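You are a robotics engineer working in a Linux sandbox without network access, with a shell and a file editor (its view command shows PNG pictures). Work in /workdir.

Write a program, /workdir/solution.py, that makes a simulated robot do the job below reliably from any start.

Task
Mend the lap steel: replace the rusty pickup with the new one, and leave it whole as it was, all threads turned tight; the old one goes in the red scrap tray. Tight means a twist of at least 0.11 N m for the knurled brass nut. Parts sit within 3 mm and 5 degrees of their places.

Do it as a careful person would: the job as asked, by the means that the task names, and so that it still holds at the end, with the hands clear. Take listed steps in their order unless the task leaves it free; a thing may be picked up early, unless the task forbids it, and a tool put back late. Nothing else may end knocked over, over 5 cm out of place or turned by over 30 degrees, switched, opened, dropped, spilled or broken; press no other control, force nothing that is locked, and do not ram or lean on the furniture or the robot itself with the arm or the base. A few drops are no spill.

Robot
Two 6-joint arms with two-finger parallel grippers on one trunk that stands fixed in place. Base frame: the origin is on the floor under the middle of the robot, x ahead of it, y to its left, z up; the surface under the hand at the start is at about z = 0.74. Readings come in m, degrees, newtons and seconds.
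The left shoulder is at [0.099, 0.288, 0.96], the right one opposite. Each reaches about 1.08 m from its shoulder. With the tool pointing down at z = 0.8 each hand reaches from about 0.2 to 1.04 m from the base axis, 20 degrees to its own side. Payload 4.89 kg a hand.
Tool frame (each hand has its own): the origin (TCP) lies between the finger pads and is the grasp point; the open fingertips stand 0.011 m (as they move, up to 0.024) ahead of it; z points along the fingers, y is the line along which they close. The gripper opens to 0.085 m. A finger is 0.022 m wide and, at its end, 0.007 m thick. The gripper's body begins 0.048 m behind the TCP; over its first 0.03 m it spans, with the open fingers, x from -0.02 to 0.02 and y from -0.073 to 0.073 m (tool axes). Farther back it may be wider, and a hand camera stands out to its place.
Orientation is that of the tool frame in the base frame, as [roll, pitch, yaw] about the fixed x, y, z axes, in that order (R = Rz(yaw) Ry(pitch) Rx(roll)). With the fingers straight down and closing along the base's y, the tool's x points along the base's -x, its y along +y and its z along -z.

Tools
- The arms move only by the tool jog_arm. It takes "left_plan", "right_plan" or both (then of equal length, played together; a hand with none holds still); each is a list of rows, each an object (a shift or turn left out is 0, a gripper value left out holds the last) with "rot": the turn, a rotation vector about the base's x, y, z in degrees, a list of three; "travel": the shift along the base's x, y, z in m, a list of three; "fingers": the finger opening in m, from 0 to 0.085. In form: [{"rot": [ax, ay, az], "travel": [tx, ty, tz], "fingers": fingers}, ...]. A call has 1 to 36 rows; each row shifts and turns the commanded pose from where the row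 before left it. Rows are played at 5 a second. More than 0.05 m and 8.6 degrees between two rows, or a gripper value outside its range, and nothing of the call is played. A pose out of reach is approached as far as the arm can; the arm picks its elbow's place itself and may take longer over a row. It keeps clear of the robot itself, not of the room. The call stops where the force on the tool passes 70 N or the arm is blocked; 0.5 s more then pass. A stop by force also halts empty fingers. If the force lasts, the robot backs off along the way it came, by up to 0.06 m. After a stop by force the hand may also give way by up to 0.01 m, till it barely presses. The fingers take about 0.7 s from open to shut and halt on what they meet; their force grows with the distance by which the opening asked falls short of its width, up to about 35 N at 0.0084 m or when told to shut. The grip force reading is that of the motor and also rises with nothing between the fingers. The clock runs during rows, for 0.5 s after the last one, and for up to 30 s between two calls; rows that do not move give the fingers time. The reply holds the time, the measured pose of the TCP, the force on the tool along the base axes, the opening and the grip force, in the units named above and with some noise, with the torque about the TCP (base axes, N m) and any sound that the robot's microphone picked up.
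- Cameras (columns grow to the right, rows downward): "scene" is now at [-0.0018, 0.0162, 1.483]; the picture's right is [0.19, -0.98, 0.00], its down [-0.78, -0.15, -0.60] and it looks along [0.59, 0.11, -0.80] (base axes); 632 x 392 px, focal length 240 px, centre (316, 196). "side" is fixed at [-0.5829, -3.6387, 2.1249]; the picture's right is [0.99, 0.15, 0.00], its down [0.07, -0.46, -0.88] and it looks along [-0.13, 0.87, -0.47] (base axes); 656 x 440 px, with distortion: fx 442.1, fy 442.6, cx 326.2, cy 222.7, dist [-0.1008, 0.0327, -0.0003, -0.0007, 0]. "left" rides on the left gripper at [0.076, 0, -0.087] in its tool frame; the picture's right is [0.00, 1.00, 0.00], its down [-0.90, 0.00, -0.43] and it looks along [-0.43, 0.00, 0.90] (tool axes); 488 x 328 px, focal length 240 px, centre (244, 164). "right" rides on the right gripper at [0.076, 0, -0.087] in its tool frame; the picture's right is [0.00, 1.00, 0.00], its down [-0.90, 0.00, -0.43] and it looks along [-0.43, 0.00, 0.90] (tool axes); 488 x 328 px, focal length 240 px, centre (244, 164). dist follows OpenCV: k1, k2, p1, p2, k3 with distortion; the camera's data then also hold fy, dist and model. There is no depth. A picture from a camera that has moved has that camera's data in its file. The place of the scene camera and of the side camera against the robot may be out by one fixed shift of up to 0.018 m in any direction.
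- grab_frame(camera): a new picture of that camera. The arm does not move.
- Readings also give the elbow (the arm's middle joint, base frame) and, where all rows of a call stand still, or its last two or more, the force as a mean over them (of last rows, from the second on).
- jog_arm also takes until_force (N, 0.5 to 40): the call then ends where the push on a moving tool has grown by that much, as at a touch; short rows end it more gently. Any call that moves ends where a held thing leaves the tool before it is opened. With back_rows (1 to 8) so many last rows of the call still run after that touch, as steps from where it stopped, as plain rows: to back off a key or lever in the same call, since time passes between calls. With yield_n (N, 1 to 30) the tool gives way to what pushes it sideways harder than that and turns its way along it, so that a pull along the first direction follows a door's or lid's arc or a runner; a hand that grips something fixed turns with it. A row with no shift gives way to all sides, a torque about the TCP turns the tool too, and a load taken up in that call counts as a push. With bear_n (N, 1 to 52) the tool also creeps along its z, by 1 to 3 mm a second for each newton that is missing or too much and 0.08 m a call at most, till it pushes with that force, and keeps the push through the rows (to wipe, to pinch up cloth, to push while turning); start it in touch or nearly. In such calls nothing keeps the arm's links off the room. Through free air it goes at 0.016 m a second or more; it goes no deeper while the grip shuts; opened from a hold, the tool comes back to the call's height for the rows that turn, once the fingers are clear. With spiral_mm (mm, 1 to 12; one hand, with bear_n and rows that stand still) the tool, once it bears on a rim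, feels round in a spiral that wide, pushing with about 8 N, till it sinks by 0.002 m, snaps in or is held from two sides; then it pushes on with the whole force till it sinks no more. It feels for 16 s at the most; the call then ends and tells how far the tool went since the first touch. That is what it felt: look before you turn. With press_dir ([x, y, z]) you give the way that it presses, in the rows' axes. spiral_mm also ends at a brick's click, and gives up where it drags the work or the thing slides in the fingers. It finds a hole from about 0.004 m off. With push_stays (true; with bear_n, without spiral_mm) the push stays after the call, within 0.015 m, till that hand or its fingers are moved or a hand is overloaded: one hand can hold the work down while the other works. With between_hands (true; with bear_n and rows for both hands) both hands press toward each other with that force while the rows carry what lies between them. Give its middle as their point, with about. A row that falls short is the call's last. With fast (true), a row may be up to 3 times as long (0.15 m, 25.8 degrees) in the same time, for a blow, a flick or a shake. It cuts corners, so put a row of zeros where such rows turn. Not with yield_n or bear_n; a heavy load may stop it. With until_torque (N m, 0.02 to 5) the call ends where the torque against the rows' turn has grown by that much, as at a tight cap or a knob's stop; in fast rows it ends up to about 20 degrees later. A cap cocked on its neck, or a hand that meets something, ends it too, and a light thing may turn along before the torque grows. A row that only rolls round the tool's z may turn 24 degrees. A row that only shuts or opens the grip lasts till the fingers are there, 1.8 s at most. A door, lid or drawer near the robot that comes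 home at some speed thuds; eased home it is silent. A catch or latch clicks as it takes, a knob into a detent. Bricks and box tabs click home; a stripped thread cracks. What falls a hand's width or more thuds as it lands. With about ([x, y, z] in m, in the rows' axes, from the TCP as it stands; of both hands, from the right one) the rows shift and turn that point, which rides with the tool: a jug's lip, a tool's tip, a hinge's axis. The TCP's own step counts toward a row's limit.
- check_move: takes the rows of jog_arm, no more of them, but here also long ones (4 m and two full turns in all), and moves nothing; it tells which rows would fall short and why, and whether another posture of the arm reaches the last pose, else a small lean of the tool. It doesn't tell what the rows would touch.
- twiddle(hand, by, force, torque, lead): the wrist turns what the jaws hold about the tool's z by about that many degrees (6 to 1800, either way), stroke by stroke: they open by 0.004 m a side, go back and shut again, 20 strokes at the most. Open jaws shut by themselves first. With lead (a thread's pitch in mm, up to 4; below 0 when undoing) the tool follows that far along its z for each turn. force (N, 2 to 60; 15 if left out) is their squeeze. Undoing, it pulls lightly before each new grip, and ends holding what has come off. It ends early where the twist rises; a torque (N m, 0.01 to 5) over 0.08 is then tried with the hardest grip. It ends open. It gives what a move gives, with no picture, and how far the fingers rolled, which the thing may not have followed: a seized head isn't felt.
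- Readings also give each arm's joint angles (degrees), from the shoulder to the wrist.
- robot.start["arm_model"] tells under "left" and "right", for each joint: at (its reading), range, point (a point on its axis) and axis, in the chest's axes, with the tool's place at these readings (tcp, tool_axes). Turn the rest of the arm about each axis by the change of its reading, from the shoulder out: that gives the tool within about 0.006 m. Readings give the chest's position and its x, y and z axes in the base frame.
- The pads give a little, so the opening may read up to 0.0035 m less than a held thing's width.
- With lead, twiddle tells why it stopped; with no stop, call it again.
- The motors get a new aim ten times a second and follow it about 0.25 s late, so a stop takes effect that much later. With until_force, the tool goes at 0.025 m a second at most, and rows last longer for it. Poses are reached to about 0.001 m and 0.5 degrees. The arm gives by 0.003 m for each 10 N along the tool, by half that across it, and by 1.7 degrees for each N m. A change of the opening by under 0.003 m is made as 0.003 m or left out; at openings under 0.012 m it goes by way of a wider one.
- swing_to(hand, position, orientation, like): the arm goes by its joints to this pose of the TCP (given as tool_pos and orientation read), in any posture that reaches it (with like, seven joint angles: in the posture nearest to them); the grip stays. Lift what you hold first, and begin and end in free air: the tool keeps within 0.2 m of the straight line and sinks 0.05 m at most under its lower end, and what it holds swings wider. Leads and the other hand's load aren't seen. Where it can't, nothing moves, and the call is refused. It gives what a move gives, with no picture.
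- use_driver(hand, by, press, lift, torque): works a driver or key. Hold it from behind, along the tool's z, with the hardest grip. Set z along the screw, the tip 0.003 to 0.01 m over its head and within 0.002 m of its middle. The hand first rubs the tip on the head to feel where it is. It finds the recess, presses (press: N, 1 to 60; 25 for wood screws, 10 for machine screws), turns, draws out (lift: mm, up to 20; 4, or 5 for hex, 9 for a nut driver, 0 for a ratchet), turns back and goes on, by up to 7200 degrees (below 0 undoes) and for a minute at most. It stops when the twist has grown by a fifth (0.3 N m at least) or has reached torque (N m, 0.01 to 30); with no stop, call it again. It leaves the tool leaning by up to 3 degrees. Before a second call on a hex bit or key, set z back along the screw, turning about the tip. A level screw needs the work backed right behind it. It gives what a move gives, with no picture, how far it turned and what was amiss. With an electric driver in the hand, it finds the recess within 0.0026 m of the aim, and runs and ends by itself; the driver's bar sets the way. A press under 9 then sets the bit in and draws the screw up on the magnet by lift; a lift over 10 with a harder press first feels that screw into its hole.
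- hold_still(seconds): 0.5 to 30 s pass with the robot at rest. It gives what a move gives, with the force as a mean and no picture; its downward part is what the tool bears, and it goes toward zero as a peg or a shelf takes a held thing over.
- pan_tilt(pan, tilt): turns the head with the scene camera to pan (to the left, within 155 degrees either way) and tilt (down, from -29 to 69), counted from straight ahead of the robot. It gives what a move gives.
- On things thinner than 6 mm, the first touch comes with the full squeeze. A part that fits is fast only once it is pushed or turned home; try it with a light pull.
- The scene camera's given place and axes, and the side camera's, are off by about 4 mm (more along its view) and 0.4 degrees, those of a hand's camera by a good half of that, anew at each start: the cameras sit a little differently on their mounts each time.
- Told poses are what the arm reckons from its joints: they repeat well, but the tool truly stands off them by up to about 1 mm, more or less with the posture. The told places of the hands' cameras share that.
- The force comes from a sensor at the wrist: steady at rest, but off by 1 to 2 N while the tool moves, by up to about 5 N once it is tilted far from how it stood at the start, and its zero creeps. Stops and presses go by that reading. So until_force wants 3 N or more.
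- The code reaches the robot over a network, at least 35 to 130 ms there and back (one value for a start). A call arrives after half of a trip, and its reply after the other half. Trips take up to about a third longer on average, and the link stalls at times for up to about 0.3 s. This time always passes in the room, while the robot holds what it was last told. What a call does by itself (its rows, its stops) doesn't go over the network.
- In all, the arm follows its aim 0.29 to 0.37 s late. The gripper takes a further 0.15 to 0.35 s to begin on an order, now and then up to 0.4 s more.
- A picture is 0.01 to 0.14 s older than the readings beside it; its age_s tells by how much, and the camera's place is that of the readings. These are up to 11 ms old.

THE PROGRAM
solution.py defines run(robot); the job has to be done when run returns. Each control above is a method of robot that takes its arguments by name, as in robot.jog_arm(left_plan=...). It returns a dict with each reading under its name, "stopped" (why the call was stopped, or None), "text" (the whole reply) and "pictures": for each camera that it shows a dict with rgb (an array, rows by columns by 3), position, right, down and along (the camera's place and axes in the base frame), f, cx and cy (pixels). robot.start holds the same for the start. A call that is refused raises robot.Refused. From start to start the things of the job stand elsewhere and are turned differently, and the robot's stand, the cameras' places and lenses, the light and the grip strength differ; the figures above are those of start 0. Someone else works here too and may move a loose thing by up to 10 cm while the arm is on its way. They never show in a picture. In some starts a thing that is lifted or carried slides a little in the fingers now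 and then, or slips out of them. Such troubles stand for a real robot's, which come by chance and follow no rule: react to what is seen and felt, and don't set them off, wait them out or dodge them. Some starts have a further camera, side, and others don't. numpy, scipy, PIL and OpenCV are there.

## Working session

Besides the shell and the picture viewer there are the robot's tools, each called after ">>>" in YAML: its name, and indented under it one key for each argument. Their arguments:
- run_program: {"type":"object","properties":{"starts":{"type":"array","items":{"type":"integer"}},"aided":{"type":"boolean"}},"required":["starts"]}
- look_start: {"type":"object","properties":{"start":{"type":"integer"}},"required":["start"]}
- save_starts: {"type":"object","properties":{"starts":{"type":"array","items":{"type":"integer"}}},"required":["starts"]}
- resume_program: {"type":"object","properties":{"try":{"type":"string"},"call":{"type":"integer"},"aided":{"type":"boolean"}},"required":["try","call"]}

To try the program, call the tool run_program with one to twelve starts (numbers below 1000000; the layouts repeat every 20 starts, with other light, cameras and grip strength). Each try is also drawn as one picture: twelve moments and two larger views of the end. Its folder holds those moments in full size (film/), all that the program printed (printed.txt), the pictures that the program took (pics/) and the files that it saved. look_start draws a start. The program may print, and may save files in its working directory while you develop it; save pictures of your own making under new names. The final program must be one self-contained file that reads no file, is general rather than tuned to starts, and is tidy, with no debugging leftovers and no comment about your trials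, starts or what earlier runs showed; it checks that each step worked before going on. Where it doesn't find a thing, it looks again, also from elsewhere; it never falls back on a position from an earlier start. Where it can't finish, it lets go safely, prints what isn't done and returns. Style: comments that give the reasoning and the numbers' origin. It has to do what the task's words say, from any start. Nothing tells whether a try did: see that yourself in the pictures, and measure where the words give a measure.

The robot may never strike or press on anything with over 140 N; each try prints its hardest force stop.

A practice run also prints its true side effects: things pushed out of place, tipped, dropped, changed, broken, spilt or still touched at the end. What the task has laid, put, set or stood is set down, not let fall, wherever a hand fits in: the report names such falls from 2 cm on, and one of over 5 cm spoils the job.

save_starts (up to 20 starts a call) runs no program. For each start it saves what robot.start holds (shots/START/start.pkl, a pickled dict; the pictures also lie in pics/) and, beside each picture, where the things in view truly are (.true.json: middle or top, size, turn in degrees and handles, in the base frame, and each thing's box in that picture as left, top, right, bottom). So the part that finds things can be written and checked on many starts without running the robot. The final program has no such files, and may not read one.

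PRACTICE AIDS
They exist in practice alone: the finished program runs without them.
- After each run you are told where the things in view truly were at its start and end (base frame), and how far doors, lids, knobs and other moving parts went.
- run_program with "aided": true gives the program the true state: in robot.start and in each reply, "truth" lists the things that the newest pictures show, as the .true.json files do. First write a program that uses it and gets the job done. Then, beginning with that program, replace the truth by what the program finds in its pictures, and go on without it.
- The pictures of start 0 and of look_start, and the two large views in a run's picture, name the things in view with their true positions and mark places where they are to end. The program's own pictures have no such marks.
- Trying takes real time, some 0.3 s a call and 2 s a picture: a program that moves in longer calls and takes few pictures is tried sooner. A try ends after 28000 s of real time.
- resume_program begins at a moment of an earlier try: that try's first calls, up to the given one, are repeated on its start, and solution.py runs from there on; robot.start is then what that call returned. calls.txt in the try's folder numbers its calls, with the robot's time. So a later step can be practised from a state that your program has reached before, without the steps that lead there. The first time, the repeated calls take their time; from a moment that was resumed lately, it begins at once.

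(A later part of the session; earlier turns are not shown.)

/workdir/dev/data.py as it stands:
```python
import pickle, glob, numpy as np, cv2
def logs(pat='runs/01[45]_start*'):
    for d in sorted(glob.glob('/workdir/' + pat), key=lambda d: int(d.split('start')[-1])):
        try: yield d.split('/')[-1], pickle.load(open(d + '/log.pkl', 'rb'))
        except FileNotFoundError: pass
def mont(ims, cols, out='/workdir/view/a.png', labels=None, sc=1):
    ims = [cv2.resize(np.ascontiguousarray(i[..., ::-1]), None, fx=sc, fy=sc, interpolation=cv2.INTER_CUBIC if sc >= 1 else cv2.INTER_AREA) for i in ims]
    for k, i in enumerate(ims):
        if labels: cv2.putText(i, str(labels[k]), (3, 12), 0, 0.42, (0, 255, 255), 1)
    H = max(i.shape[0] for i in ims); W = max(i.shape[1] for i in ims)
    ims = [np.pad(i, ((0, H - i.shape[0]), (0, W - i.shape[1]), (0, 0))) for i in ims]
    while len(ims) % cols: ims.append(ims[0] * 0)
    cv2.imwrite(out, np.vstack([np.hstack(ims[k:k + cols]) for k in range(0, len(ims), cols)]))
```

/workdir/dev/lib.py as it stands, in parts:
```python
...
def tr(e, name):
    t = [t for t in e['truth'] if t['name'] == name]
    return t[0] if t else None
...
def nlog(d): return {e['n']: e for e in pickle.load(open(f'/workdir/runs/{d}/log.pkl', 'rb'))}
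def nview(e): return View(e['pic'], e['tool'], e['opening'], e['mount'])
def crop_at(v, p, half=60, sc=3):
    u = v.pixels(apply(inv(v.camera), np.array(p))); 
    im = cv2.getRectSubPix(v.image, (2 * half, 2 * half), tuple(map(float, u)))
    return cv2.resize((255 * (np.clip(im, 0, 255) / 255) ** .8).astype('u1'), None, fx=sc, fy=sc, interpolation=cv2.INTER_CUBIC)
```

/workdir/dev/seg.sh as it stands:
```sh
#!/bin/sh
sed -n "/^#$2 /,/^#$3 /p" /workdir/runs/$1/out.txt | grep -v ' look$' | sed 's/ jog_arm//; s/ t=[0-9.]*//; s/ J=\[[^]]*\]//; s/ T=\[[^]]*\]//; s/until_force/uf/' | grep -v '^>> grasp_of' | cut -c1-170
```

>>> run_program:
  starts: [44,52,53,54,56,58,60,61,62,63,66,70]
  aided: true

```text
start 44: the program ran to its end; ended at 934 s after 404 calls; force stops 0; side effects: none; picture: runs/037_start44/film.png
truly, at the start (base frame, m): new pickup middle [0.511, 0.177, 0.751], turned -16.0 degrees; hand rest middle [0.675, 0.1, 0.796], turned -90.0 degrees; knurled brass nut middle [0.617, 0.1, 0.806], turned -90.0 degrees; rusty pickup middle [0.675, 0.1, 0.777], turned -90.0 degrees; scrap top [0.755, 0.325, 0.744], turned -90.0 degrees; red scrap tray middle [0.755, 0.325, 0.754], turned -90.0 degrees; lap steel guitar middle [0.675, -0.111, 0.774], turned -90.0 degrees
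truly, at the end (base frame, m): new pickup middle [0.674, 0.1, 0.777], turned -90.0 degrees; hand rest middle [0.674, 0.1, 0.796], turned -90.0 degrees; knurled brass nut middle [0.616, 0.1, 0.806], turned -70.0 degrees; rusty pickup middle [0.757, 0.326, 0.755], turned -93.0 degrees; scrap top [0.755, 0.327, 0.744], turned -91.0 degrees; lap steel guitar middle [0.674, -0.11, 0.774], turned -90.0 degrees; red scrap tray middle [0.755, 0.327, 0.754], turned -91.0 degrees; leaflet middle [0.963, -0.072, 0.873], turned -93.0 degrees; yellow lead middle [0.43, -0.678, 0.743]; yellow plug middle [0.561, -0.651, 0.746], turned -90.0 degrees; yellow plug middle [0.561, -0.705, 0.746], turned -90.0 degrees
the new pickup is no longer where it was.
The lap steel is mended, and the rusty pickup lies in the scrap tray.

start 52: the program ran to its end; ended at 1341 s after 591 calls; force stops 0; side effects: none; picture: runs/037_start52/film.png
truly, at the start (base frame, m): new pickup middle [0.43, 0.158, 0.751], turned -63.0 degrees; hand rest middle [0.575, 0.05, 0.796], turned -90.0 degrees; knurled brass nut middle [0.517, 0.05, 0.806], turned -90.0 degrees; rusty pickup middle [0.575, 0.05, 0.777], turned -90.0 degrees; scrap top [0.655, 0.275, 0.744], turned -90.0 degrees; lap steel guitar middle [0.575, -0.161, 0.774], turned -90.0 degrees; leaflet middle [0.858, -0.121, 0.873], turned -89.0 degrees; red scrap tray middle [0.655, 0.275, 0.754], turned -90.0 degrees
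truly, at the end (base frame, m): new pickup middle [0.573, 0.05, 0.777], turned -90.0 degrees; hand rest middle [0.573, 0.05, 0.796], turned -90.0 degrees; knurled brass nut middle [0.515, 0.05, 0.806], turned 86.0 degrees; rusty pickup middle [0.655, 0.275, 0.755], turned -93.0 degrees; scrap top [0.655, 0.275, 0.744], turned -90.0 degrees; lap steel guitar middle [0.574, -0.161, 0.774], turned -90.0 degrees; red scrap tray middle [0.655, 0.275, 0.754], turned -90.0 degrees; leaflet middle [0.858, -0.121, 0.873], turned -89.0 degrees; yellow plug middle [0.461, -0.701, 0.746], turned -90.0 degrees; yellow lead middle [0.33, -0.728, 0.743]
the nut slides down over the stud, so it is upside down.
the nut didn't take the thread.
The lap steel is mended, and the rusty pickup lies in the scrap tray.

start 53: the program ran to its end; ended at 956 s after 387 calls; force stops 0; side effects: none; picture: runs/037_start53/film.png
truly, at the start (base frame, m): new pickup middle [0.376, 0.308, 0.751], turned 139.0 degrees; hand rest middle [0.575, 0.15, 0.796], turned -90.0 degrees; knurled brass nut middle [0.517, 0.15, 0.806], turned -90.0 degrees; rusty pickup middle [0.575, 0.15, 0.777], turned -90.0 degrees; scrap top [0.655, 0.375, 0.744], turned -90.0 degrees; lap steel guitar middle [0.575, -0.061, 0.774], turned -90.0 degrees; red scrap tray middle [0.655, 0.375, 0.754], turned -90.0 degrees; leaflet middle [0.848, 0.152, 0.873], turned -91.0 degrees
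truly, at the end (base frame, m): new pickup middle [0.574, 0.15, 0.777], turned 90.0 degrees; hand rest middle [0.574, 0.149, 0.796], turned -90.0 degrees; knurled brass nut middle [0.516, 0.15, 0.806], turned -101.0 degrees; rusty pickup middle [0.656, 0.375, 0.755], turned -90.0 degrees; scrap top [0.655, 0.375, 0.744], turned -90.0 degrees; lap steel guitar middle [0.574, -0.061, 0.774], turned -90.0 degrees; red scrap tray middle [0.655, 0.375, 0.754], turned -90.0 degrees; leaflet middle [0.848, 0.152, 0.873], turned -91.0 degrees; yellow plug middle [0.461, -0.601, 0.746], turned -90.0 degrees; yellow plug middle [0.461, -0.655, 0.746], turned -90.0 degrees; yellow lead middle [0.33, -0.628, 0.743]; red plug middle [0.461, -0.717, 0.746], turned -90.0 degrees
The lap steel is mended, and the rusty pickup lies in the scrap tray.

start 54: the program ran to its end; ended at 638 s after 284 calls; force stops 0; side effects: ls body was pushed out of place; picture: runs/037_start54/film.png
truly, at the start (base frame, m): new pickup middle [0.503, 0.232, 0.751], turned -166.0 degrees; hand rest middle [0.575, 0.05, 0.796], turned -90.0 degrees; knurled brass nut middle [0.517, 0.05, 0.806], turned -90.0 degrees; rusty pickup middle [0.575, 0.05, 0.777], turned -90.0 degrees; scrap top [0.655, 0.275, 0.744], turned -90.0 degrees; lap steel guitar middle [0.575, -0.161, 0.774], turned -90.0 degrees; red scrap tray middle [0.655, 0.275, 0.754], turned -90.0 degrees; leaflet middle [0.867, 0.081, 0.873], turned -92.0 degrees
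truly, at the end (base frame, m): new pickup middle [0.503, 0.232, 0.751], turned -166.0 degrees; hand rest middle [0.395, -0.25, 0.745], turned -90.0 degrees; knurled brass nut middle [0.394, -0.05, 0.746], turned -91.0 degrees; rusty pickup middle [0.437, 0.067, 0.783], turned -76.0 degrees; scrap top [0.655, 0.275, 0.744], turned -90.0 degrees; lap steel guitar middle [0.489, -0.138, 0.779], turned -76.0 degrees; leaflet middle [0.867, 0.081, 0.873], turned -92.0 degrees; red scrap tray middle [0.655, 0.275, 0.754], turned -90.0 degrees; yellow plug middle [0.461, -0.701, 0.746], turned -90.0 degrees; yellow lead middle [0.33, -0.728, 0.743]; yellow plug middle [0.461, -0.755, 0.746], turned -90.0 degrees
the hand met something on its way.
the hand met something on its way.
the hand met something on its way.
the hand met something on its way.
the hand met something on its way.
the hand met something on its way.
the hand met something on its way.
the hand met something on its way.
the hand met something on its way.
Stopped: the lap steel is out of sight. Not done: put the rusty pickup in the scrap tray; fit the new pickup; put the hand rest back; run the nut down; tighten the nut; check the whole.

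start 56: the program ran to its end; ended at 1328 s after 573 calls; force stops 0; side effects: none; picture: runs/037_start56/film.png
truly, at the start (base frame, m): new pickup middle [0.444, 0.244, 0.751], turned 144.0 degrees; hand rest middle [0.575, 0.05, 0.796], turned -90.0 degrees; knurled brass nut middle [0.517, 0.05, 0.806], turned -90.0 degrees; rusty pickup middle [0.575, 0.05, 0.777], turned -90.0 degrees; scrap top [0.655, 0.275, 0.744], turned -90.0 degrees; lap steel guitar middle [0.575, -0.161, 0.774], turned -90.0 degrees; red scrap tray middle [0.655, 0.275, 0.754], turned -90.0 degrees; leaflet middle [0.819, -0.04, 0.873], turned -93.0 degrees
truly, at the end (base frame, m): new pickup middle [0.573, 0.05, 0.777], turned 90.0 degrees; hand rest middle [0.574, 0.05, 0.796], turned -90.0 degrees; knurled brass nut middle [0.516, 0.05, 0.806], turned 127.0 degrees; rusty pickup middle [0.653, 0.275, 0.755], turned -93.0 degrees; scrap top [0.655, 0.275, 0.744], turned -90.0 degrees; lap steel guitar middle [0.574, -0.16, 0.774], turned -90.0 degrees; leaflet middle [0.819, -0.04, 0.873], turned -93.0 degrees; red scrap tray middle [0.655, 0.275, 0.754], turned -90.0 degrees; yellow plug middle [0.461, -0.701, 0.746], turned -90.0 degrees; yellow lead middle [0.33, -0.728, 0.743]; yellow plug middle [0.461, -0.755, 0.746], turned -90.0 degrees
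the nut slides down over the stud, so it is upside down.
The lap steel is mended, and the rusty pickup lies in the scrap tray.

start 58: the program ran to its end; ended at 916 s after 391 calls; force stops 0; side effects: none; picture: runs/037_start58/film.png
truly, at the start (base frame, m): new pickup middle [0.547, 0.256, 0.751], turned -62.0 degrees; hand rest middle [0.675, 0.05, 0.796], turned -90.0 degrees; knurled brass nut middle [0.617, 0.05, 0.806], turned -90.0 degrees; rusty pickup middle [0.675, 0.05, 0.777], turned -90.0 degrees; scrap top [0.755, 0.275, 0.744], turned -90.0 degrees; lap steel guitar middle [0.675, -0.161, 0.774], turned -90.0 degrees; red scrap tray middle [0.755, 0.275, 0.754], turned -90.0 degrees
truly, at the end (base frame, m): new pickup middle [0.672, 0.054, 0.777], turned -90.0 degrees; hand rest middle [0.672, 0.054, 0.796], turned -90.0 degrees; knurled brass nut middle [0.614, 0.054, 0.806], turned -92.0 degrees; rusty pickup middle [0.754, 0.275, 0.755], turned -93.0 degrees; scrap top [0.755, 0.275, 0.744], turned -90.0 degrees; lap steel guitar middle [0.672, -0.156, 0.774], turned -90.0 degrees; red scrap tray middle [0.755, 0.275, 0.754], turned -90.0 degrees; leaflet middle [0.973, -0.125, 0.873], turned -90.0 degrees; yellow lead middle [0.43, -0.728, 0.743]; yellow plug middle [0.561, -0.701, 0.746], turned -90.0 degrees
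the hand met something on its way.
the hand rest is no longer where it was.
The lap steel is mended, and the rusty pickup lies in the scrap tray.

start 60: the program ran to its end; ended at 1116 s after 482 calls; force stops 0; side effects: none; picture: runs/037_start60/film.png
truly, at the start (base frame, m): new pickup middle [0.399, 0.273, 0.751], turned 42.0 degrees; hand rest middle [0.575, 0.05, 0.796], turned -90.0 degrees; knurled brass nut middle [0.517, 0.05, 0.806], turned -90.0 degrees; rusty pickup middle [0.575, 0.05, 0.777], turned -90.0 degrees; scrap top [0.655, 0.275, 0.744], turned -90.0 degrees; lap steel guitar middle [0.575, -0.161, 0.774], turned -90.0 degrees; leaflet middle [0.805, -0.073, 0.873], turned -82.0 degrees; red scrap tray middle [0.655, 0.275, 0.754], turned -90.0 degrees
truly, at the end (base frame, m): new pickup middle [0.574, 0.05, 0.777], turned 90.0 degrees; hand rest middle [0.574, 0.05, 0.796], turned -90.0 degrees; knurled brass nut middle [0.516, 0.05, 0.806], turned 16.0 degrees; rusty pickup middle [0.655, 0.275, 0.755], turned -93.0 degrees; scrap top [0.655, 0.275, 0.744], turned -90.0 degrees; lap steel guitar middle [0.574, -0.16, 0.774], turned -90.0 degrees; leaflet middle [0.805, -0.073, 0.873], turned -82.0 degrees; red scrap tray middle [0.655, 0.275, 0.754], turned -90.0 degrees; yellow plug middle [0.461, -0.701, 0.746], turned -90.0 degrees; yellow lead middle [0.33, -0.728, 0.743]; yellow plug middle [0.461, -0.755, 0.746], turned -90.0 degrees
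the fingers missed the hand rest.
The lap steel is mended, and the rusty pickup lies in the scrap tray.

start 61: the program ran to its end; ended at 832 s after 359 calls; force stops 0; side effects: none; picture: runs/037_start61/film.png
truly, at the start (base frame, m): new pickup middle [0.359, -0.031, 0.751], turned 55.0 degrees; hand rest middle [0.575, 0.05, 0.796], turned -90.0 degrees; knurled brass nut middle [0.517, 0.05, 0.806], turned -90.0 degrees; rusty pickup middle [0.575, 0.05, 0.777], turned -90.0 degrees; scrap top [0.655, 0.275, 0.744], turned -90.0 degrees; red scrap tray middle [0.655, 0.275, 0.754], turned -90.0 degrees; lap steel guitar middle [0.575, -0.161, 0.774], turned -90.0 degrees; leaflet middle [0.819, -0.086, 0.873], turned -105.0 degrees
truly, at the end (base frame, m): new pickup middle [0.574, 0.05, 0.777], turned 90.0 degrees; hand rest middle [0.574, 0.05, 0.796], turned -91.0 degrees; knurled brass nut middle [0.516, 0.05, 0.806], turned -123.0 degrees; rusty pickup middle [0.656, 0.274, 0.755], turned -93.0 degrees; scrap top [0.655, 0.275, 0.744], turned -90.0 degrees; lap steel guitar middle [0.575, -0.16, 0.774], turned -90.0 degrees; red scrap tray middle [0.655, 0.275, 0.754], turned -90.0 degrees; leaflet middle [0.819, -0.086, 0.873], turned -105.0 degrees; yellow plug middle [0.461, -0.701, 0.746], turned -90.0 degrees; yellow lead middle [0.33, -0.728, 0.743]; yellow plug middle [0.461, -0.755, 0.746], turned -90.0 degrees
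The lap steel is mended, and the rusty pickup lies in the scrap tray.

start 62: the program ran to its end; ended at 575 s after 215 calls; force stops 0; side effects: none; picture: runs/037_start62/film.png
truly, at the start (base frame, m): new pickup middle [0.463, 0.233, 0.751], turned -166.0 degrees; hand rest middle [0.625, 0.05, 0.796], turned -90.0 degrees; knurled brass nut middle [0.567, 0.05, 0.806], turned -90.0 degrees; rusty pickup middle [0.625, 0.05, 0.777], turned -90.0 degrees; scrap top [0.705, 0.275, 0.744], turned -90.0 degrees; lap steel guitar middle [0.625, -0.161, 0.774], turned -90.0 degrees; red scrap tray middle [0.705, 0.275, 0.754], turned -90.0 degrees; leaflet middle [0.886, -0.051, 0.873], turned -84.0 degrees
truly, at the end (base frame, m): new pickup middle [0.463, 0.233, 0.751], turned -166.0 degrees; hand rest middle [0.625, 0.05, 0.796], turned -90.0 degrees; knurled brass nut middle [0.539, 0.033, 0.75], turned -92.0 degrees; rusty pickup middle [0.625, 0.05, 0.777], turned -90.0 degrees; scrap top [0.705, 0.275, 0.744], turned -90.0 degrees; lap steel guitar middle [0.625, -0.161, 0.774], turned -90.0 degrees; red scrap tray middle [0.705, 0.275, 0.754], turned -90.0 degrees; leaflet middle [0.886, -0.051, 0.873], turned -84.0 degrees; yellow plug middle [0.511, -0.701, 0.746], turned -90.0 degrees; yellow lead middle [0.38, -0.728, 0.743]
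the hand met something on its way.
the hand met something on its way.
the hand met something on its way.
the hand met something on its way.
the hand met something on its way.
the hand met something on its way.
the hand met something on its way.
the hand met something on its way.
the hand met something on its way.
the hand met something on its way.
the hand met something on its way.
Stopped: 12 tries came to nothing. Not done: take the nut off; take the hand rest off; put the rusty pickup in the scrap tray; fit the new pickup; put the hand rest back; run the nut down; tighten the nut; check the whole.

start 63: the program ran to its end; ended at 1367 s after 589 calls; force stops 0; side effects: none; picture: runs/037_start63/film.png
truly, at the start (base frame, m): new pickup middle [0.524, 0.294, 0.751], turned -155.0 degrees; hand rest middle [0.675, 0.05, 0.796], turned -90.0 degrees; knurled brass nut middle [0.617, 0.05, 0.806], turned -90.0 degrees; rusty pickup middle [0.675, 0.05, 0.777], turned -90.0 degrees; scrap top [0.755, 0.275, 0.744], turned -90.0 degrees; lap steel guitar middle [0.675, -0.161, 0.774], turned -90.0 degrees; leaflet middle [0.936, -0.064, 0.873], turned -83.0 degrees; red scrap tray middle [0.755, 0.275, 0.754], turned -90.0 degrees
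truly, at the end (base frame, m): new pickup middle [0.674, 0.05, 0.777], turned -90.0 degrees; hand rest middle [0.674, 0.05, 0.796], turned -90.0 degrees; knurled brass nut middle [0.616, 0.05, 0.806], turned 159.0 degrees; rusty pickup middle [0.756, 0.277, 0.755], turned -93.0 degrees; scrap top [0.755, 0.278, 0.744], turned -90.0 degrees; lap steel guitar middle [0.674, -0.161, 0.774], turned -90.0 degrees; red scrap tray middle [0.755, 0.278, 0.754], turned -90.0 degrees; leaflet middle [0.936, -0.064, 0.873], turned -83.0 degrees; yellow lead middle [0.43, -0.728, 0.743]; yellow plug middle [0.561, -0.701, 0.746], turned -90.0 degrees
the fingers missed the rusty pickup.
the nut slides down over the stud, so it is upside down.
The lap steel is mended, and the rusty pickup lies in the scrap tray.

start 66: the program ran to its end; ended at 1475 s after 663 calls; force stops 0; side effects: none; picture: runs/037_start66/film.png
truly, at the start (base frame, m): new pickup middle [0.524, -0.013, 0.751], turned 27.0 degrees; hand rest middle [0.675, 0.05, 0.796], turned -90.0 degrees; knurled brass nut middle [0.617, 0.05, 0.806], turned -90.0 degrees; rusty pickup middle [0.675, 0.05, 0.777], turned -90.0 degrees; scrap top [0.643, 0.328, 0.744], turned -48.0 degrees; lap steel guitar middle [0.675, -0.161, 0.774], turned -90.0 degrees; red scrap tray middle [0.643, 0.328, 0.754], turned -48.0 degrees
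truly, at the end (base frame, m): new pickup middle [0.674, 0.05, 0.777], turned -90.0 degrees; hand rest middle [0.674, 0.05, 0.796], turned -90.0 degrees; knurled brass nut middle [0.616, 0.05, 0.806], turned -162.0 degrees; rusty pickup middle [0.642, 0.33, 0.755], turned -51.0 degrees; scrap top [0.643, 0.328, 0.744], turned -48.0 degrees; lap steel guitar middle [0.674, -0.161, 0.774], turned -90.0 degrees; red scrap tray middle [0.643, 0.328, 0.754], turned -48.0 degrees; leaflet middle [0.96, 0.104, 0.873], turned -90.0 degrees; yellow lead middle [0.43, -0.728, 0.743]; yellow plug middle [0.561, -0.701, 0.746], turned -90.0 degrees
the fingers missed the new pickup.
The lap steel is mended, and the rusty pickup lies in the scrap tray.

start 70: the program ran to its end; ended at 1115 s after 496 calls; force stops 0; side effects: none; picture: runs/037_start70/film.png
truly, at the start (base frame, m): new pickup middle [0.458, 0.172, 0.751], turned -174.0 degrees; hand rest middle [0.575, 0.05, 0.796], turned -90.0 degrees; knurled brass nut middle [0.517, 0.05, 0.806], turned -90.0 degrees; rusty pickup middle [0.575, 0.05, 0.777], turned -90.0 degrees; scrap top [0.591, 0.297, 0.744], turned 131.0 degrees; lap steel guitar middle [0.575, -0.161, 0.774], turned -90.0 degrees; red scrap tray middle [0.591, 0.297, 0.754], turned 131.0 degrees; leaflet middle [0.851, -0.062, 0.873], turned -93.0 degrees
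truly, at the end (base frame, m): new pickup middle [0.574, 0.05, 0.777], turned -90.0 degrees; hand rest middle [0.575, 0.05, 0.796], turned -90.0 degrees; knurled brass nut middle [0.516, 0.05, 0.806], turned -121.0 degrees; rusty pickup middle [0.593, 0.293, 0.755], turned 132.0 degrees; scrap top [0.592, 0.297, 0.744], turned 132.0 degrees; lap steel guitar middle [0.575, -0.161, 0.774], turned -90.0 degrees; red scrap tray middle [0.592, 0.297, 0.754], turned 132.0 degrees; leaflet middle [0.851, -0.062, 0.873], turned -93.0 degrees; yellow plug middle [0.461, -0.701, 0.746], turned -90.0 degrees; yellow lead middle [0.33, -0.728, 0.743]
the hand rest is no longer where it was.
The lap steel is mended, and the rusty pickup lies in the scrap tray.
```

```bash
cd /workdir; python dev/tort.py 037
```

```text
== 037_start44 (1° q0.87 @-164,77,11) 
  #46 DROP brass (1° q0.99 @-101,-55,5) 
  #94 DROP hand (2° q0.89 @-1,0,55) 
  #144 DROP rusty (90° q0.94 @19,138,17) lay_out 
  #163 DROP rusty (1° q0.67 @-115,-79,11) (0° q0.99 @-115,-79,11) [#215 the new pickup is no longer where it was.] (1° q0.98 @-111,141,11) 
  #235 DROP new (0° q0.91 @-9,12,47) 
  #279 DROP hand (2° q0.96 @-181,-200,5) 
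  #324 DROP brass (3° q0.96 @-156,-86,5) [#389  0.27 N m.] [#402 OK]
== 037_start52 (2° q0.85 @-144,108,11) 
  #72 DROP hand (176° q0.82 @-100,-93,5) (178° q0.84 @-100,-93,5) lay_out 
  #98 DROP hand (180° q0.87 @-169,-228,5) turn_over hand_over (1° q0.93 @-173,-227,5) 
  #187 DROP rusty (89° q0.96 @16,32,53) lay_out 
  #205 DROP rusty (90° q0.85 @17,30,53) lay_out (1° q1.00 @-179,-289,11) 
  #331 DROP brass (5° q0.83 @-41,-23,41) lay_out 
  #349 DROP brass (168° q0.79 @-42,-23,41 !!#359 true 0° err [-1.5, -0.6, 0.2]) lay_out (176° q0.98 @-180,-100,5 !!#384 true 0° err [-0.5, -0.3, -1.1]) turn_over (90° q0.76 @-179,-97,10) lay_out (11° q0.85) [#451 the nut slides down over the stud, so it is upsi] lay_out (177° q0.92 @-179,-99,5) turn_over (90° q0.87 @-183,-96,10) lay_out (3° q0.99 @-182,-89,5) [#535 the nut didn't take the thread.] [#576  0.29 N m.] [#589 OK]
== 037_start53 (8° q0.86 @-199,159,11) 
  #71 DROP hand (94° q0.76 @-116,-40,31) (86° q0.73 @-116,-40,31) lay_out (179° q0.77 @-181,-7,4) turn_over hand_over (1° q0.89 @-181,-7,4) 
  #219 DROP new (1° q0.92 @-39,29,46) lay_out 
  #238 DROP new (1° q0.84 @-173,100,10) 
  #309 DROP brass (3° q0.99 @-180,-100,5) [#372  0.27 N m.] [#385 OK]
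== 037_start54 (1° q0.80 @-72,182,11) 
  #69 DROP hand (52° q0.91 @-22,-18,56) [#87 the hand met something on its way.] lay_out (176° q0.86 @-171,-27,52) [#109 the hand met something on its way.] (177° q0.86 @-171,-27,52) [#123 the hand met something on its way.] (177° q0.86 @-171,-27,52) [#137 the hand met something on its way.] (177° q0.86 @-171,-27,52) [#150 the hand met something on its way.] (177° q0.87 @-171,-27,52) lay_out 
  #167 DROP hand (5° q0.93 @-170,-28,51) [#185 the hand met something on its way.] [#195 the hand met something on its way.] (5° q0.96 @-170,-28,51) [#208 the hand met something on its way.] (4° q0.93 @-170,-28,51) [#220 the hand met something on its way.] (5° q0.92 @-170,-28,51) lay_out (0° q0.89 @-179,-301,5) [#282 the lap steel is out of sight. Not done: put the]
== 037_start56 (1° q0.83 @-132,194,11) 
  #44 DROP brass (89° q0.95 @-181,21,10) lay_out 
  #68 DROP brass (6° q0.93) 
  #141 DROP rusty (82° q0.64) (177° q0.88) lay_out (180° q1.00) turn_over 
  #189 DROP rusty (180° q1.00) lay_out (179° q1.00) turn_over (90° q0.95) lay_out (0° q1.00) 
  #336 DROP hand (2° q0.95) 
  #357 DROP hand (156° q0.59) (143° q0.49) (35° q0.96) lay_out (1° q0.93) [#449 the nut slides down over the stud, so it is upsi] lay_out (174° q0.96) turn_over (91° q0.94 @-184,-98,10) lay_out (2° q0.99 @-185,-93,5) [#558  0.21 N m.] [#571 OK]
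== 037_start58 (0° q0.89 @-128,206,11) 
  #71 DROP hand (9° q0.94 @-42,1,63) lay_out 
  #91 DROP hand (58° q0.87 @-41,-3,61) [#109 the hand met something on its way.] lay_out (0° q0.92 @-179,5,5) 
  #161 DROP rusty (3° q0.95 @0,1,37) 
  #182 DROP rusty (1° q1.00 @78,214,15) [#250 the hand rest is no longer where it was.] (4° q0.96 @-219,-137,5) 
  #298 DROP brass (4° q0.96 @-95,-57,5) 
  #317 DROP brass (2° q0.93 @-96,-57,5) [#376  0.31 N m.] [#389 OK]
== 037_start60 (1° q0.78 @-175,223,11) 
  #45 DROP brass (1° q0.98 @-89,-17,5) lay_out 
  #65 DROP brass (2° q0.95 @-142,-68,5) 
  #116 DROP hand (37° q0.93 @-89,7,41) lay_out 
  #137 DROP hand (178° q0.90 @-149,29,4) lay_out (180° q0.82 @-179,0,4) turn_over [#181 the fingers missed the hand rest.] (178° q0.80 @-155,-50,4) (180° q0.84 @-155,-50,4) lay_out (180° q0.83 @-180,1,4) turn_over hand_over (2° q0.96 @-181,1,4) 
  #293 DROP rusty (4° q0.94 @0,0,37) 
  #312 DROP rusty (4° q0.95 @1,0,37) (2° q0.94 @-165,93,5) [#467  0.27 N m.] [#480 OK]
== 037_start61 (2° q0.84 @-216,-81,11) 
  #72 DROP hand (2° q0.85 @1,0,56) 
  #92 DROP hand (0° q0.98 @-155,-172,5) 
  #140 DROP rusty (3° q0.92 @0,0,37) 
  #160 DROP rusty (4° q0.94 @1,1,37) 
  #263 DROP brass (2° q0.98 @-182,101,5) [#344  0.16 N m.] [#357 OK]
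== 037_start62 (0° q0.86 @-162,184,11) 
  #45 DROP brass (91° q0.49 @-86,-16,10 !!#56 true 90° err [-10.3, 0.2, -1.4]) (89° q0.91 @-86,-16,10) drag_clear [#69 the hand met something on its way.] (90° q0.85 @-86,-16,10) drag_clear [#83 the hand met something on its way.] (88° q0.90 @-86,-16,10 !!#90 true 90° err [0.4, 0.8, -3.6]) drag_clear [#97 the hand met something on its way.] (89° q0.78 @-86,-16,10) drag_clear [#110 the hand met something on its way.] (90° q0.88 @-86,-16,10) drag_clear [#123 the hand met something on its way.] (89° q0.83 @-86,-16,10) drag_clear [#135 the hand met something on its way.] (90° q0.86 @-86,-16,10) drag_clear [#147 the hand met something on its way.] (93° q0.57 @-86,-16,10 !!#154 true 90° err [-10.2, -0.0, -0.7]) (89° q0.91 @-86,-16,10) drag_clear [#167 the hand met something on its way.] (88° q0.71 @-86,-16,10 !!#174 true 90° err [0.4, 0.6, -5.2]) (89° q0.91 @-86,-16,10) drag_clear [#188 the hand met something on its way.] (89° q0.83 @-86,-16,10) drag_clear [#201 the hand met something on its way.] (89° q0.84 @-86,-16,10) drag_clear [#213 the hand met something on its way.] [#213 12 tries came to nothing. Not done: take the nut]
== 037_start63 (1° q0.84 @-151,244,10) 
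  #44 DROP brass (86° q0.80 @-130,-24,9) lay_out 
  #62 DROP brass (89° q0.89 @-129,-24,9) lay_out (2° q0.98 @-180,-94,4 !!#97 true 180° err [0.3, -0.0, 1.1]) 
  #133 DROP hand (10° q0.91 @-55,1,64) lay_out (1° q0.94 @-181,0,4) 
  #206 DROP rusty (90° q0.92 @38,129,16) lay_out (179° q1.00 @-181,-188,10) turn_over [#250 the fingers missed the rusty pickup.] (180° q1.00 @-138,-154,10) lay_out (179° q1.00 @-181,-200,10) turn_over 
  #290 DROP rusty (180° q1.00 @-182,-197,10) turn_over (90° q0.95 @-183,-189,16) lay_out (0° q1.00 @-184,-179,10) 
  #383 DROP new (0° q0.93 @-14,22,46) [#465 the nut slides down over the stud, so it is upsi] lay_out (176° q0.99 @-181,-100,4) turn_over (90° q0.86 @-178,-98,9) lay_out (3° q1.00 @-177,-90,4) [#574  0.27 N m.] [#587 OK]
== 037_start66 (1° q0.87 @-151,-63,11) 
  #76 DROP hand (2° q0.99 @-157,-173,5) 
  #155 DROP new (92° q0.90 @-122,-55,17) lay_out 
  #174 DROP new (82° q0.92 @-120,-57,17) [#192 the fingers missed the new pickup.] (90° q0.88 @-160,23,17) lay_out (179° q0.97 @-159,35,11) lay_out (180° q0.97 @-179,-99,11) turn_over (90° q0.91 @-178,-90,17) lay_out (90° q0.85 @-179,-122,17) lay_out (0° q0.89 @-178,-112,11) 
  #344 DROP hand (180° q0.87 @-10,-30,41) drag_clear (180° q0.83 @-29,-30,41) lay_out (180° q0.80 @-180,0,5) turn_over hand_over (101° q0.67 @-172,-38,11 !!#410 true 90° err [-1.0, 2.8, -1.2]) (102° q0.69 @-172,-38,11 !!#417 true 90° err [-1.9, 1.2, -2.1]) (154° q0.45 @-172,-38,11 !!#423 true 90° err [367.3, 36.6, -2.9]) (70° q0.51 @-172,-38,11 !!#429 true 90° err [395.2, -40.1, 32.7]) (73° q0.53 @-172,-38,11 !!#435 true 90° err [349.2, 207.1, 4.8]) (106° q0.62 @-172,-38,11 !!#441 true 90° err [362.5, 228.5, 2.2]) (82° q0.42 @-172,-38,11 !!#447 true 90° err [-0.3, 5.6, 5.9]) (107° q0.71 @-172,-38,11 !!#453 true 90° err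 [-1.6, 3.7, -1.0]) (90° q0.75 @-172,-38,11) (109° q0.74 @-172,-38,11 !!#465 true 90° err [-2.5, 3.2, -1.3]) lay_out (1° q0.89 @-172,-44,5) 
  #529 DROP brass (32° q0.85 @-48,2,70) lay_out 
  #548 DROP brass (3° q0.96 @-87,-26,5) lay_out (2° q0.99 @-180,-100,5) [#648  0.27 N m.] [#661 OK]
== 037_start70 (1° q0.93 @-118,122,10) 
  #71 DROP hand (25° q0.91 @-111,53,28 !!#82 true 160° err [2.5, 0.4, -4.6]) lay_out (179° q0.81 @-181,-2,4) turn_over hand_over (3° q0.98 @-178,-1,4) [#147 the hand rest is no longer where it was.] (4° q0.99 @-194,49,4) 
  #166 DROP hand (2° q0.93 @-184,-138,4) lay_out (3° q0.98 @-181,-1,4) 
  #239 DROP rusty (1° q1.00 @-77,171,10) 
  #257 DROP rusty (0° q1.00 @-77,172,10) 
  #358 DROP brass (5° q0.93 @-148,-84,4) 
  #378 DROP brass (2° q1.00 @-148,-84,4 !!#388 true 0° err [0.6, 0.5, 3.0]) (3° q0.96 @-113,-64,4) (1° q0.98 @-113,-64,4 !!#424 true 0° err [0.3, 0.0, 3.1]) [#481  0.28 N m.] [#494 OK]
```

```bash
cd /workdir && dev/seg.sh 037_start54 79 100; sed -n '/^#60 /,/^#70 /p' runs/037_start62/out.txt | grep -E '^(<<|>>|#69)' | cut -c1-150; dev/seg.sh 037_start58 106 112; cd dev; cat > v.py <<'E'
from lib import *
ims=[];lab=[]
for run,ns,name in (('037_start54',(74,81),'hand rest'),('037_start58',(96,103),'hand rest'),('037_start62',(57,63),'knurled brass nut')):
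    L=nlog(run)
    for n in [k for k in L if ns[0]<=k<ns[1] and 'tool' in L[k]][:3]:
        e=L[n]; ims.append(crop_at(nview(e),(tr(e,name) or t)['centre'],80,2)); t=tr(e,name) or t; lab.append(f'{run} {n}')
mont(ims,3,labels=lab)
E
python v.py
```

```text
#79  p=[0.4954, 0.0507, 0.9302] o=[179.8, 0.0, -99.9] F=[0.5, -0.2, 0.7] w=0.0852 g=0.0    
<< look_round [552.6, 36.1, 793.2] yaw -29.7 tilt 52.1 0.9111111111111111
   TRUE ([552.0, 32.0, 796.0], 'bench', [-22.0, -18.0, 56.0], -119.0, 51) err [-0.4, 0.5, 0.1]
<< find [552.6, 36.1, 793.2] yaw -29.7 tilt 52.1
<< grasp_of Grasp([525.4, 42.1, 814.0] yaw -20.2 tilt 180.0 open 35.1 depth 5.7 plain False)
#81  p=[0.5252, 0.0414, 0.9305] o=[-179.9, -0.1, 159.6] F=[-0.2, 0.0, 0.2] w=0.0852 g=0.1    
#82  p=[0.5253, 0.0421, 0.8593] o=[-179.9, -0.1, 160.1] F=[0.0, 0.0, 0.9] w=0.0852 g=0.1    
#83 {'uf': 6} p=[0.5253, 0.042, 0.8489] o=[179.8, 0.3, 159.7] F=[0.3, 0.1, 1.1] w=0.0348 g=0.1    
#84  p=[0.5253, 0.042, 0.8488] o=[-179.9, -0.2, 159.7] F=[0.4, 0.1, 1.0] w=0.0348 g=0.1    
#85 {'uf': 6} p=[0.5256, 0.0426, 0.8138] o=[-179.9, -0.2, 159.7] F=[0.2, -0.3, 1.1] w=0.0348 g=0.1    
>> take_hold hand rest 0.03508749695343015
#86  p=[0.5257, 0.0428, 0.8139] o=[-179.9, -0.2, 159.7] F=[0.6, 1.1, 1.1] w=0.0213 g=42.9    
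#87 {'uf': 6} p=[0.5256, 0.0428, 0.8139] o=[-179.8, -0.2, 159.7] F=[-1.1, 0.3, 0.9] w=0.0213 g=42.6   stopped in row 2 (left hand): the force on the tool changed by as mu
PRINT Setback in 'take the hand rest off': the hand met something on its way.
>> pick hand rest
>> lay_out hand rest
#88  p=[0.525, 0.0422, 0.8798] o=[-179.4, -0.2, 159.9] F=[0.4, -1.1, -12.0] w=0.0219 g=43.1    
>> free_spot hand rest
<< free_spot [394.4, 49.8, 739.7] yaw 0.1 tilt 0.0
#90  p=[0.3949, 0.05, 0.8794] o=[179.7, 0.1, 159.9] F=[0.3, -0.1, -0.2] w=0.0096 g=43.4    
>> let_down hand rest [0.3944, 0.0498, 0.7397] [0.0, 0.0, 0.0] yaw -4.9 tilt 137.7
#91 {'uf': 8} p=[0.3812, 0.0563, 0.8433] o=[-161.2, 5.6, 168.9] F=[0.7, 0.9, 2.3] w=0.0096 g=43.5  stopped in row 6 (left hand): the force on the tool changed by as much 
#92 {'uf': 4} p=[0.3813, 0.0563, 0.8434] o=[-161.2, 5.6, 168.9] F=[1.0, -0.1, 1.2] w=0.0096 g=42.1  stopped in row 4 (left hand): the force on the tool changed by as much
#93  p=[0.3812, 0.0563, 0.8433] o=[-161.2, 5.6, 168.9] F=[0.5, 0.1, 0.6] w=0.0177 g=0.0   
#94  p=[0.3798, 0.0664, 0.8715] o=[-161.2, 5.6, 168.9] F=[0.9, -0.1, 0.1] w=0.0177 g=0.1   
#95  p=[0.395, 0.0494, 0.8594] o=[179.9, 0.1, 175.2] F=[0.1, 0.0, 0.6] w=0.0177 g=0.1    
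>> find hand rest
>> look_round hand rest [0.3945, 0.0508, 0.7417]
#96  p=[0.3948, 0.0499, 0.9304] o=[180.0, 0.2, 175.2] F=[0.0, -0.3, -0.1] w=0.0177 g=0.1    
#97  p=[0.3949, 0.05, 0.9293] o=[-179.9, 0.0, 100.2] F=[0.1, 0.1, 0.4] w=0.0852 g=0.0    
#99  p=[0.3946, 0.051, 0.9289] o=[179.9, 0.0, -179.7] F=[0.1, 0.2, 0.2] w=0.0852 g=0.1    
<< look_round [533.5, 33.5, 749.0] yaw 86.2 tilt 88.9 0.9074074074074074
<< find [533.5, 33.5, 750.0] yaw 90.0 tilt 90.0
>> grasp_of brass nut
<< grasp_of Grasp([537.9, 25.2, 804.1] yaw 86.2 tilt 180.0 open 24.0 depth -19.6 plain False)
>> drag_clear brass nut
#69 jog_arm {'until_force': 6} t=296.6 p=[0.5381, 0.0324, 0.7939] o=[-179.9, 0.3, -93.9] F=[-0.6, 0.9, 2.5] T=[-0.11, -0.08, -0.01] w=0.0 g=18.0   sto
>> pick brass nut
>> find brass nut
>> look_round brass nut [0.5335, 0.0335, 0.75]
#106  p=[0.6322, 0.0455, 0.8511] o=[180.0, -0.2, -175.3] F=[-0.5, -0.5, 0.0] w=0.034 g=0.1    
#107 {'uf': 6} p=[0.6323, 0.0454, 0.816] o=[180.0, -0.2, -175.3] F=[0.0, -0.1, 0.3] w=0.034 g=0.1    
>> take_hold hand rest 0.033771066087916725
#108  p=[0.6337, 0.0424, 0.8172] o=[-179.8, 0.0, -175.1] F=[3.7, -9.6, 0.0] w=0.0092 g=38.1    
#109 {'uf': 6} p=[0.633, 0.0434, 0.8181] o=[-179.8, -0.1, -175.1] F=[0.6, -2.6, -0.6] w=0.0092 g=38.3   stopped in row 3 (left hand): the force on the tool changed by as 
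PRINT Setback in 'take the hand rest off': the hand met something on its way.
>> pick hand rest
>> lay_out hand rest
#110  p=[0.6327, 0.046, 0.8787] o=[179.7, -0.6, -175.1] F=[-0.3, -0.5, -1.3] w=0.0092 g=37.9    
>> free_spot hand rest
<< free_spot [494.1, 49.3, 740.3] yaw 0.0 tilt 0.0
#112  p=[0.4935, 0.0489, 0.8806] o=[-180.0, 0.0, -175.1] F=[-0.4, -0.6, -0.6] w=0.0092 g=37.5    
```

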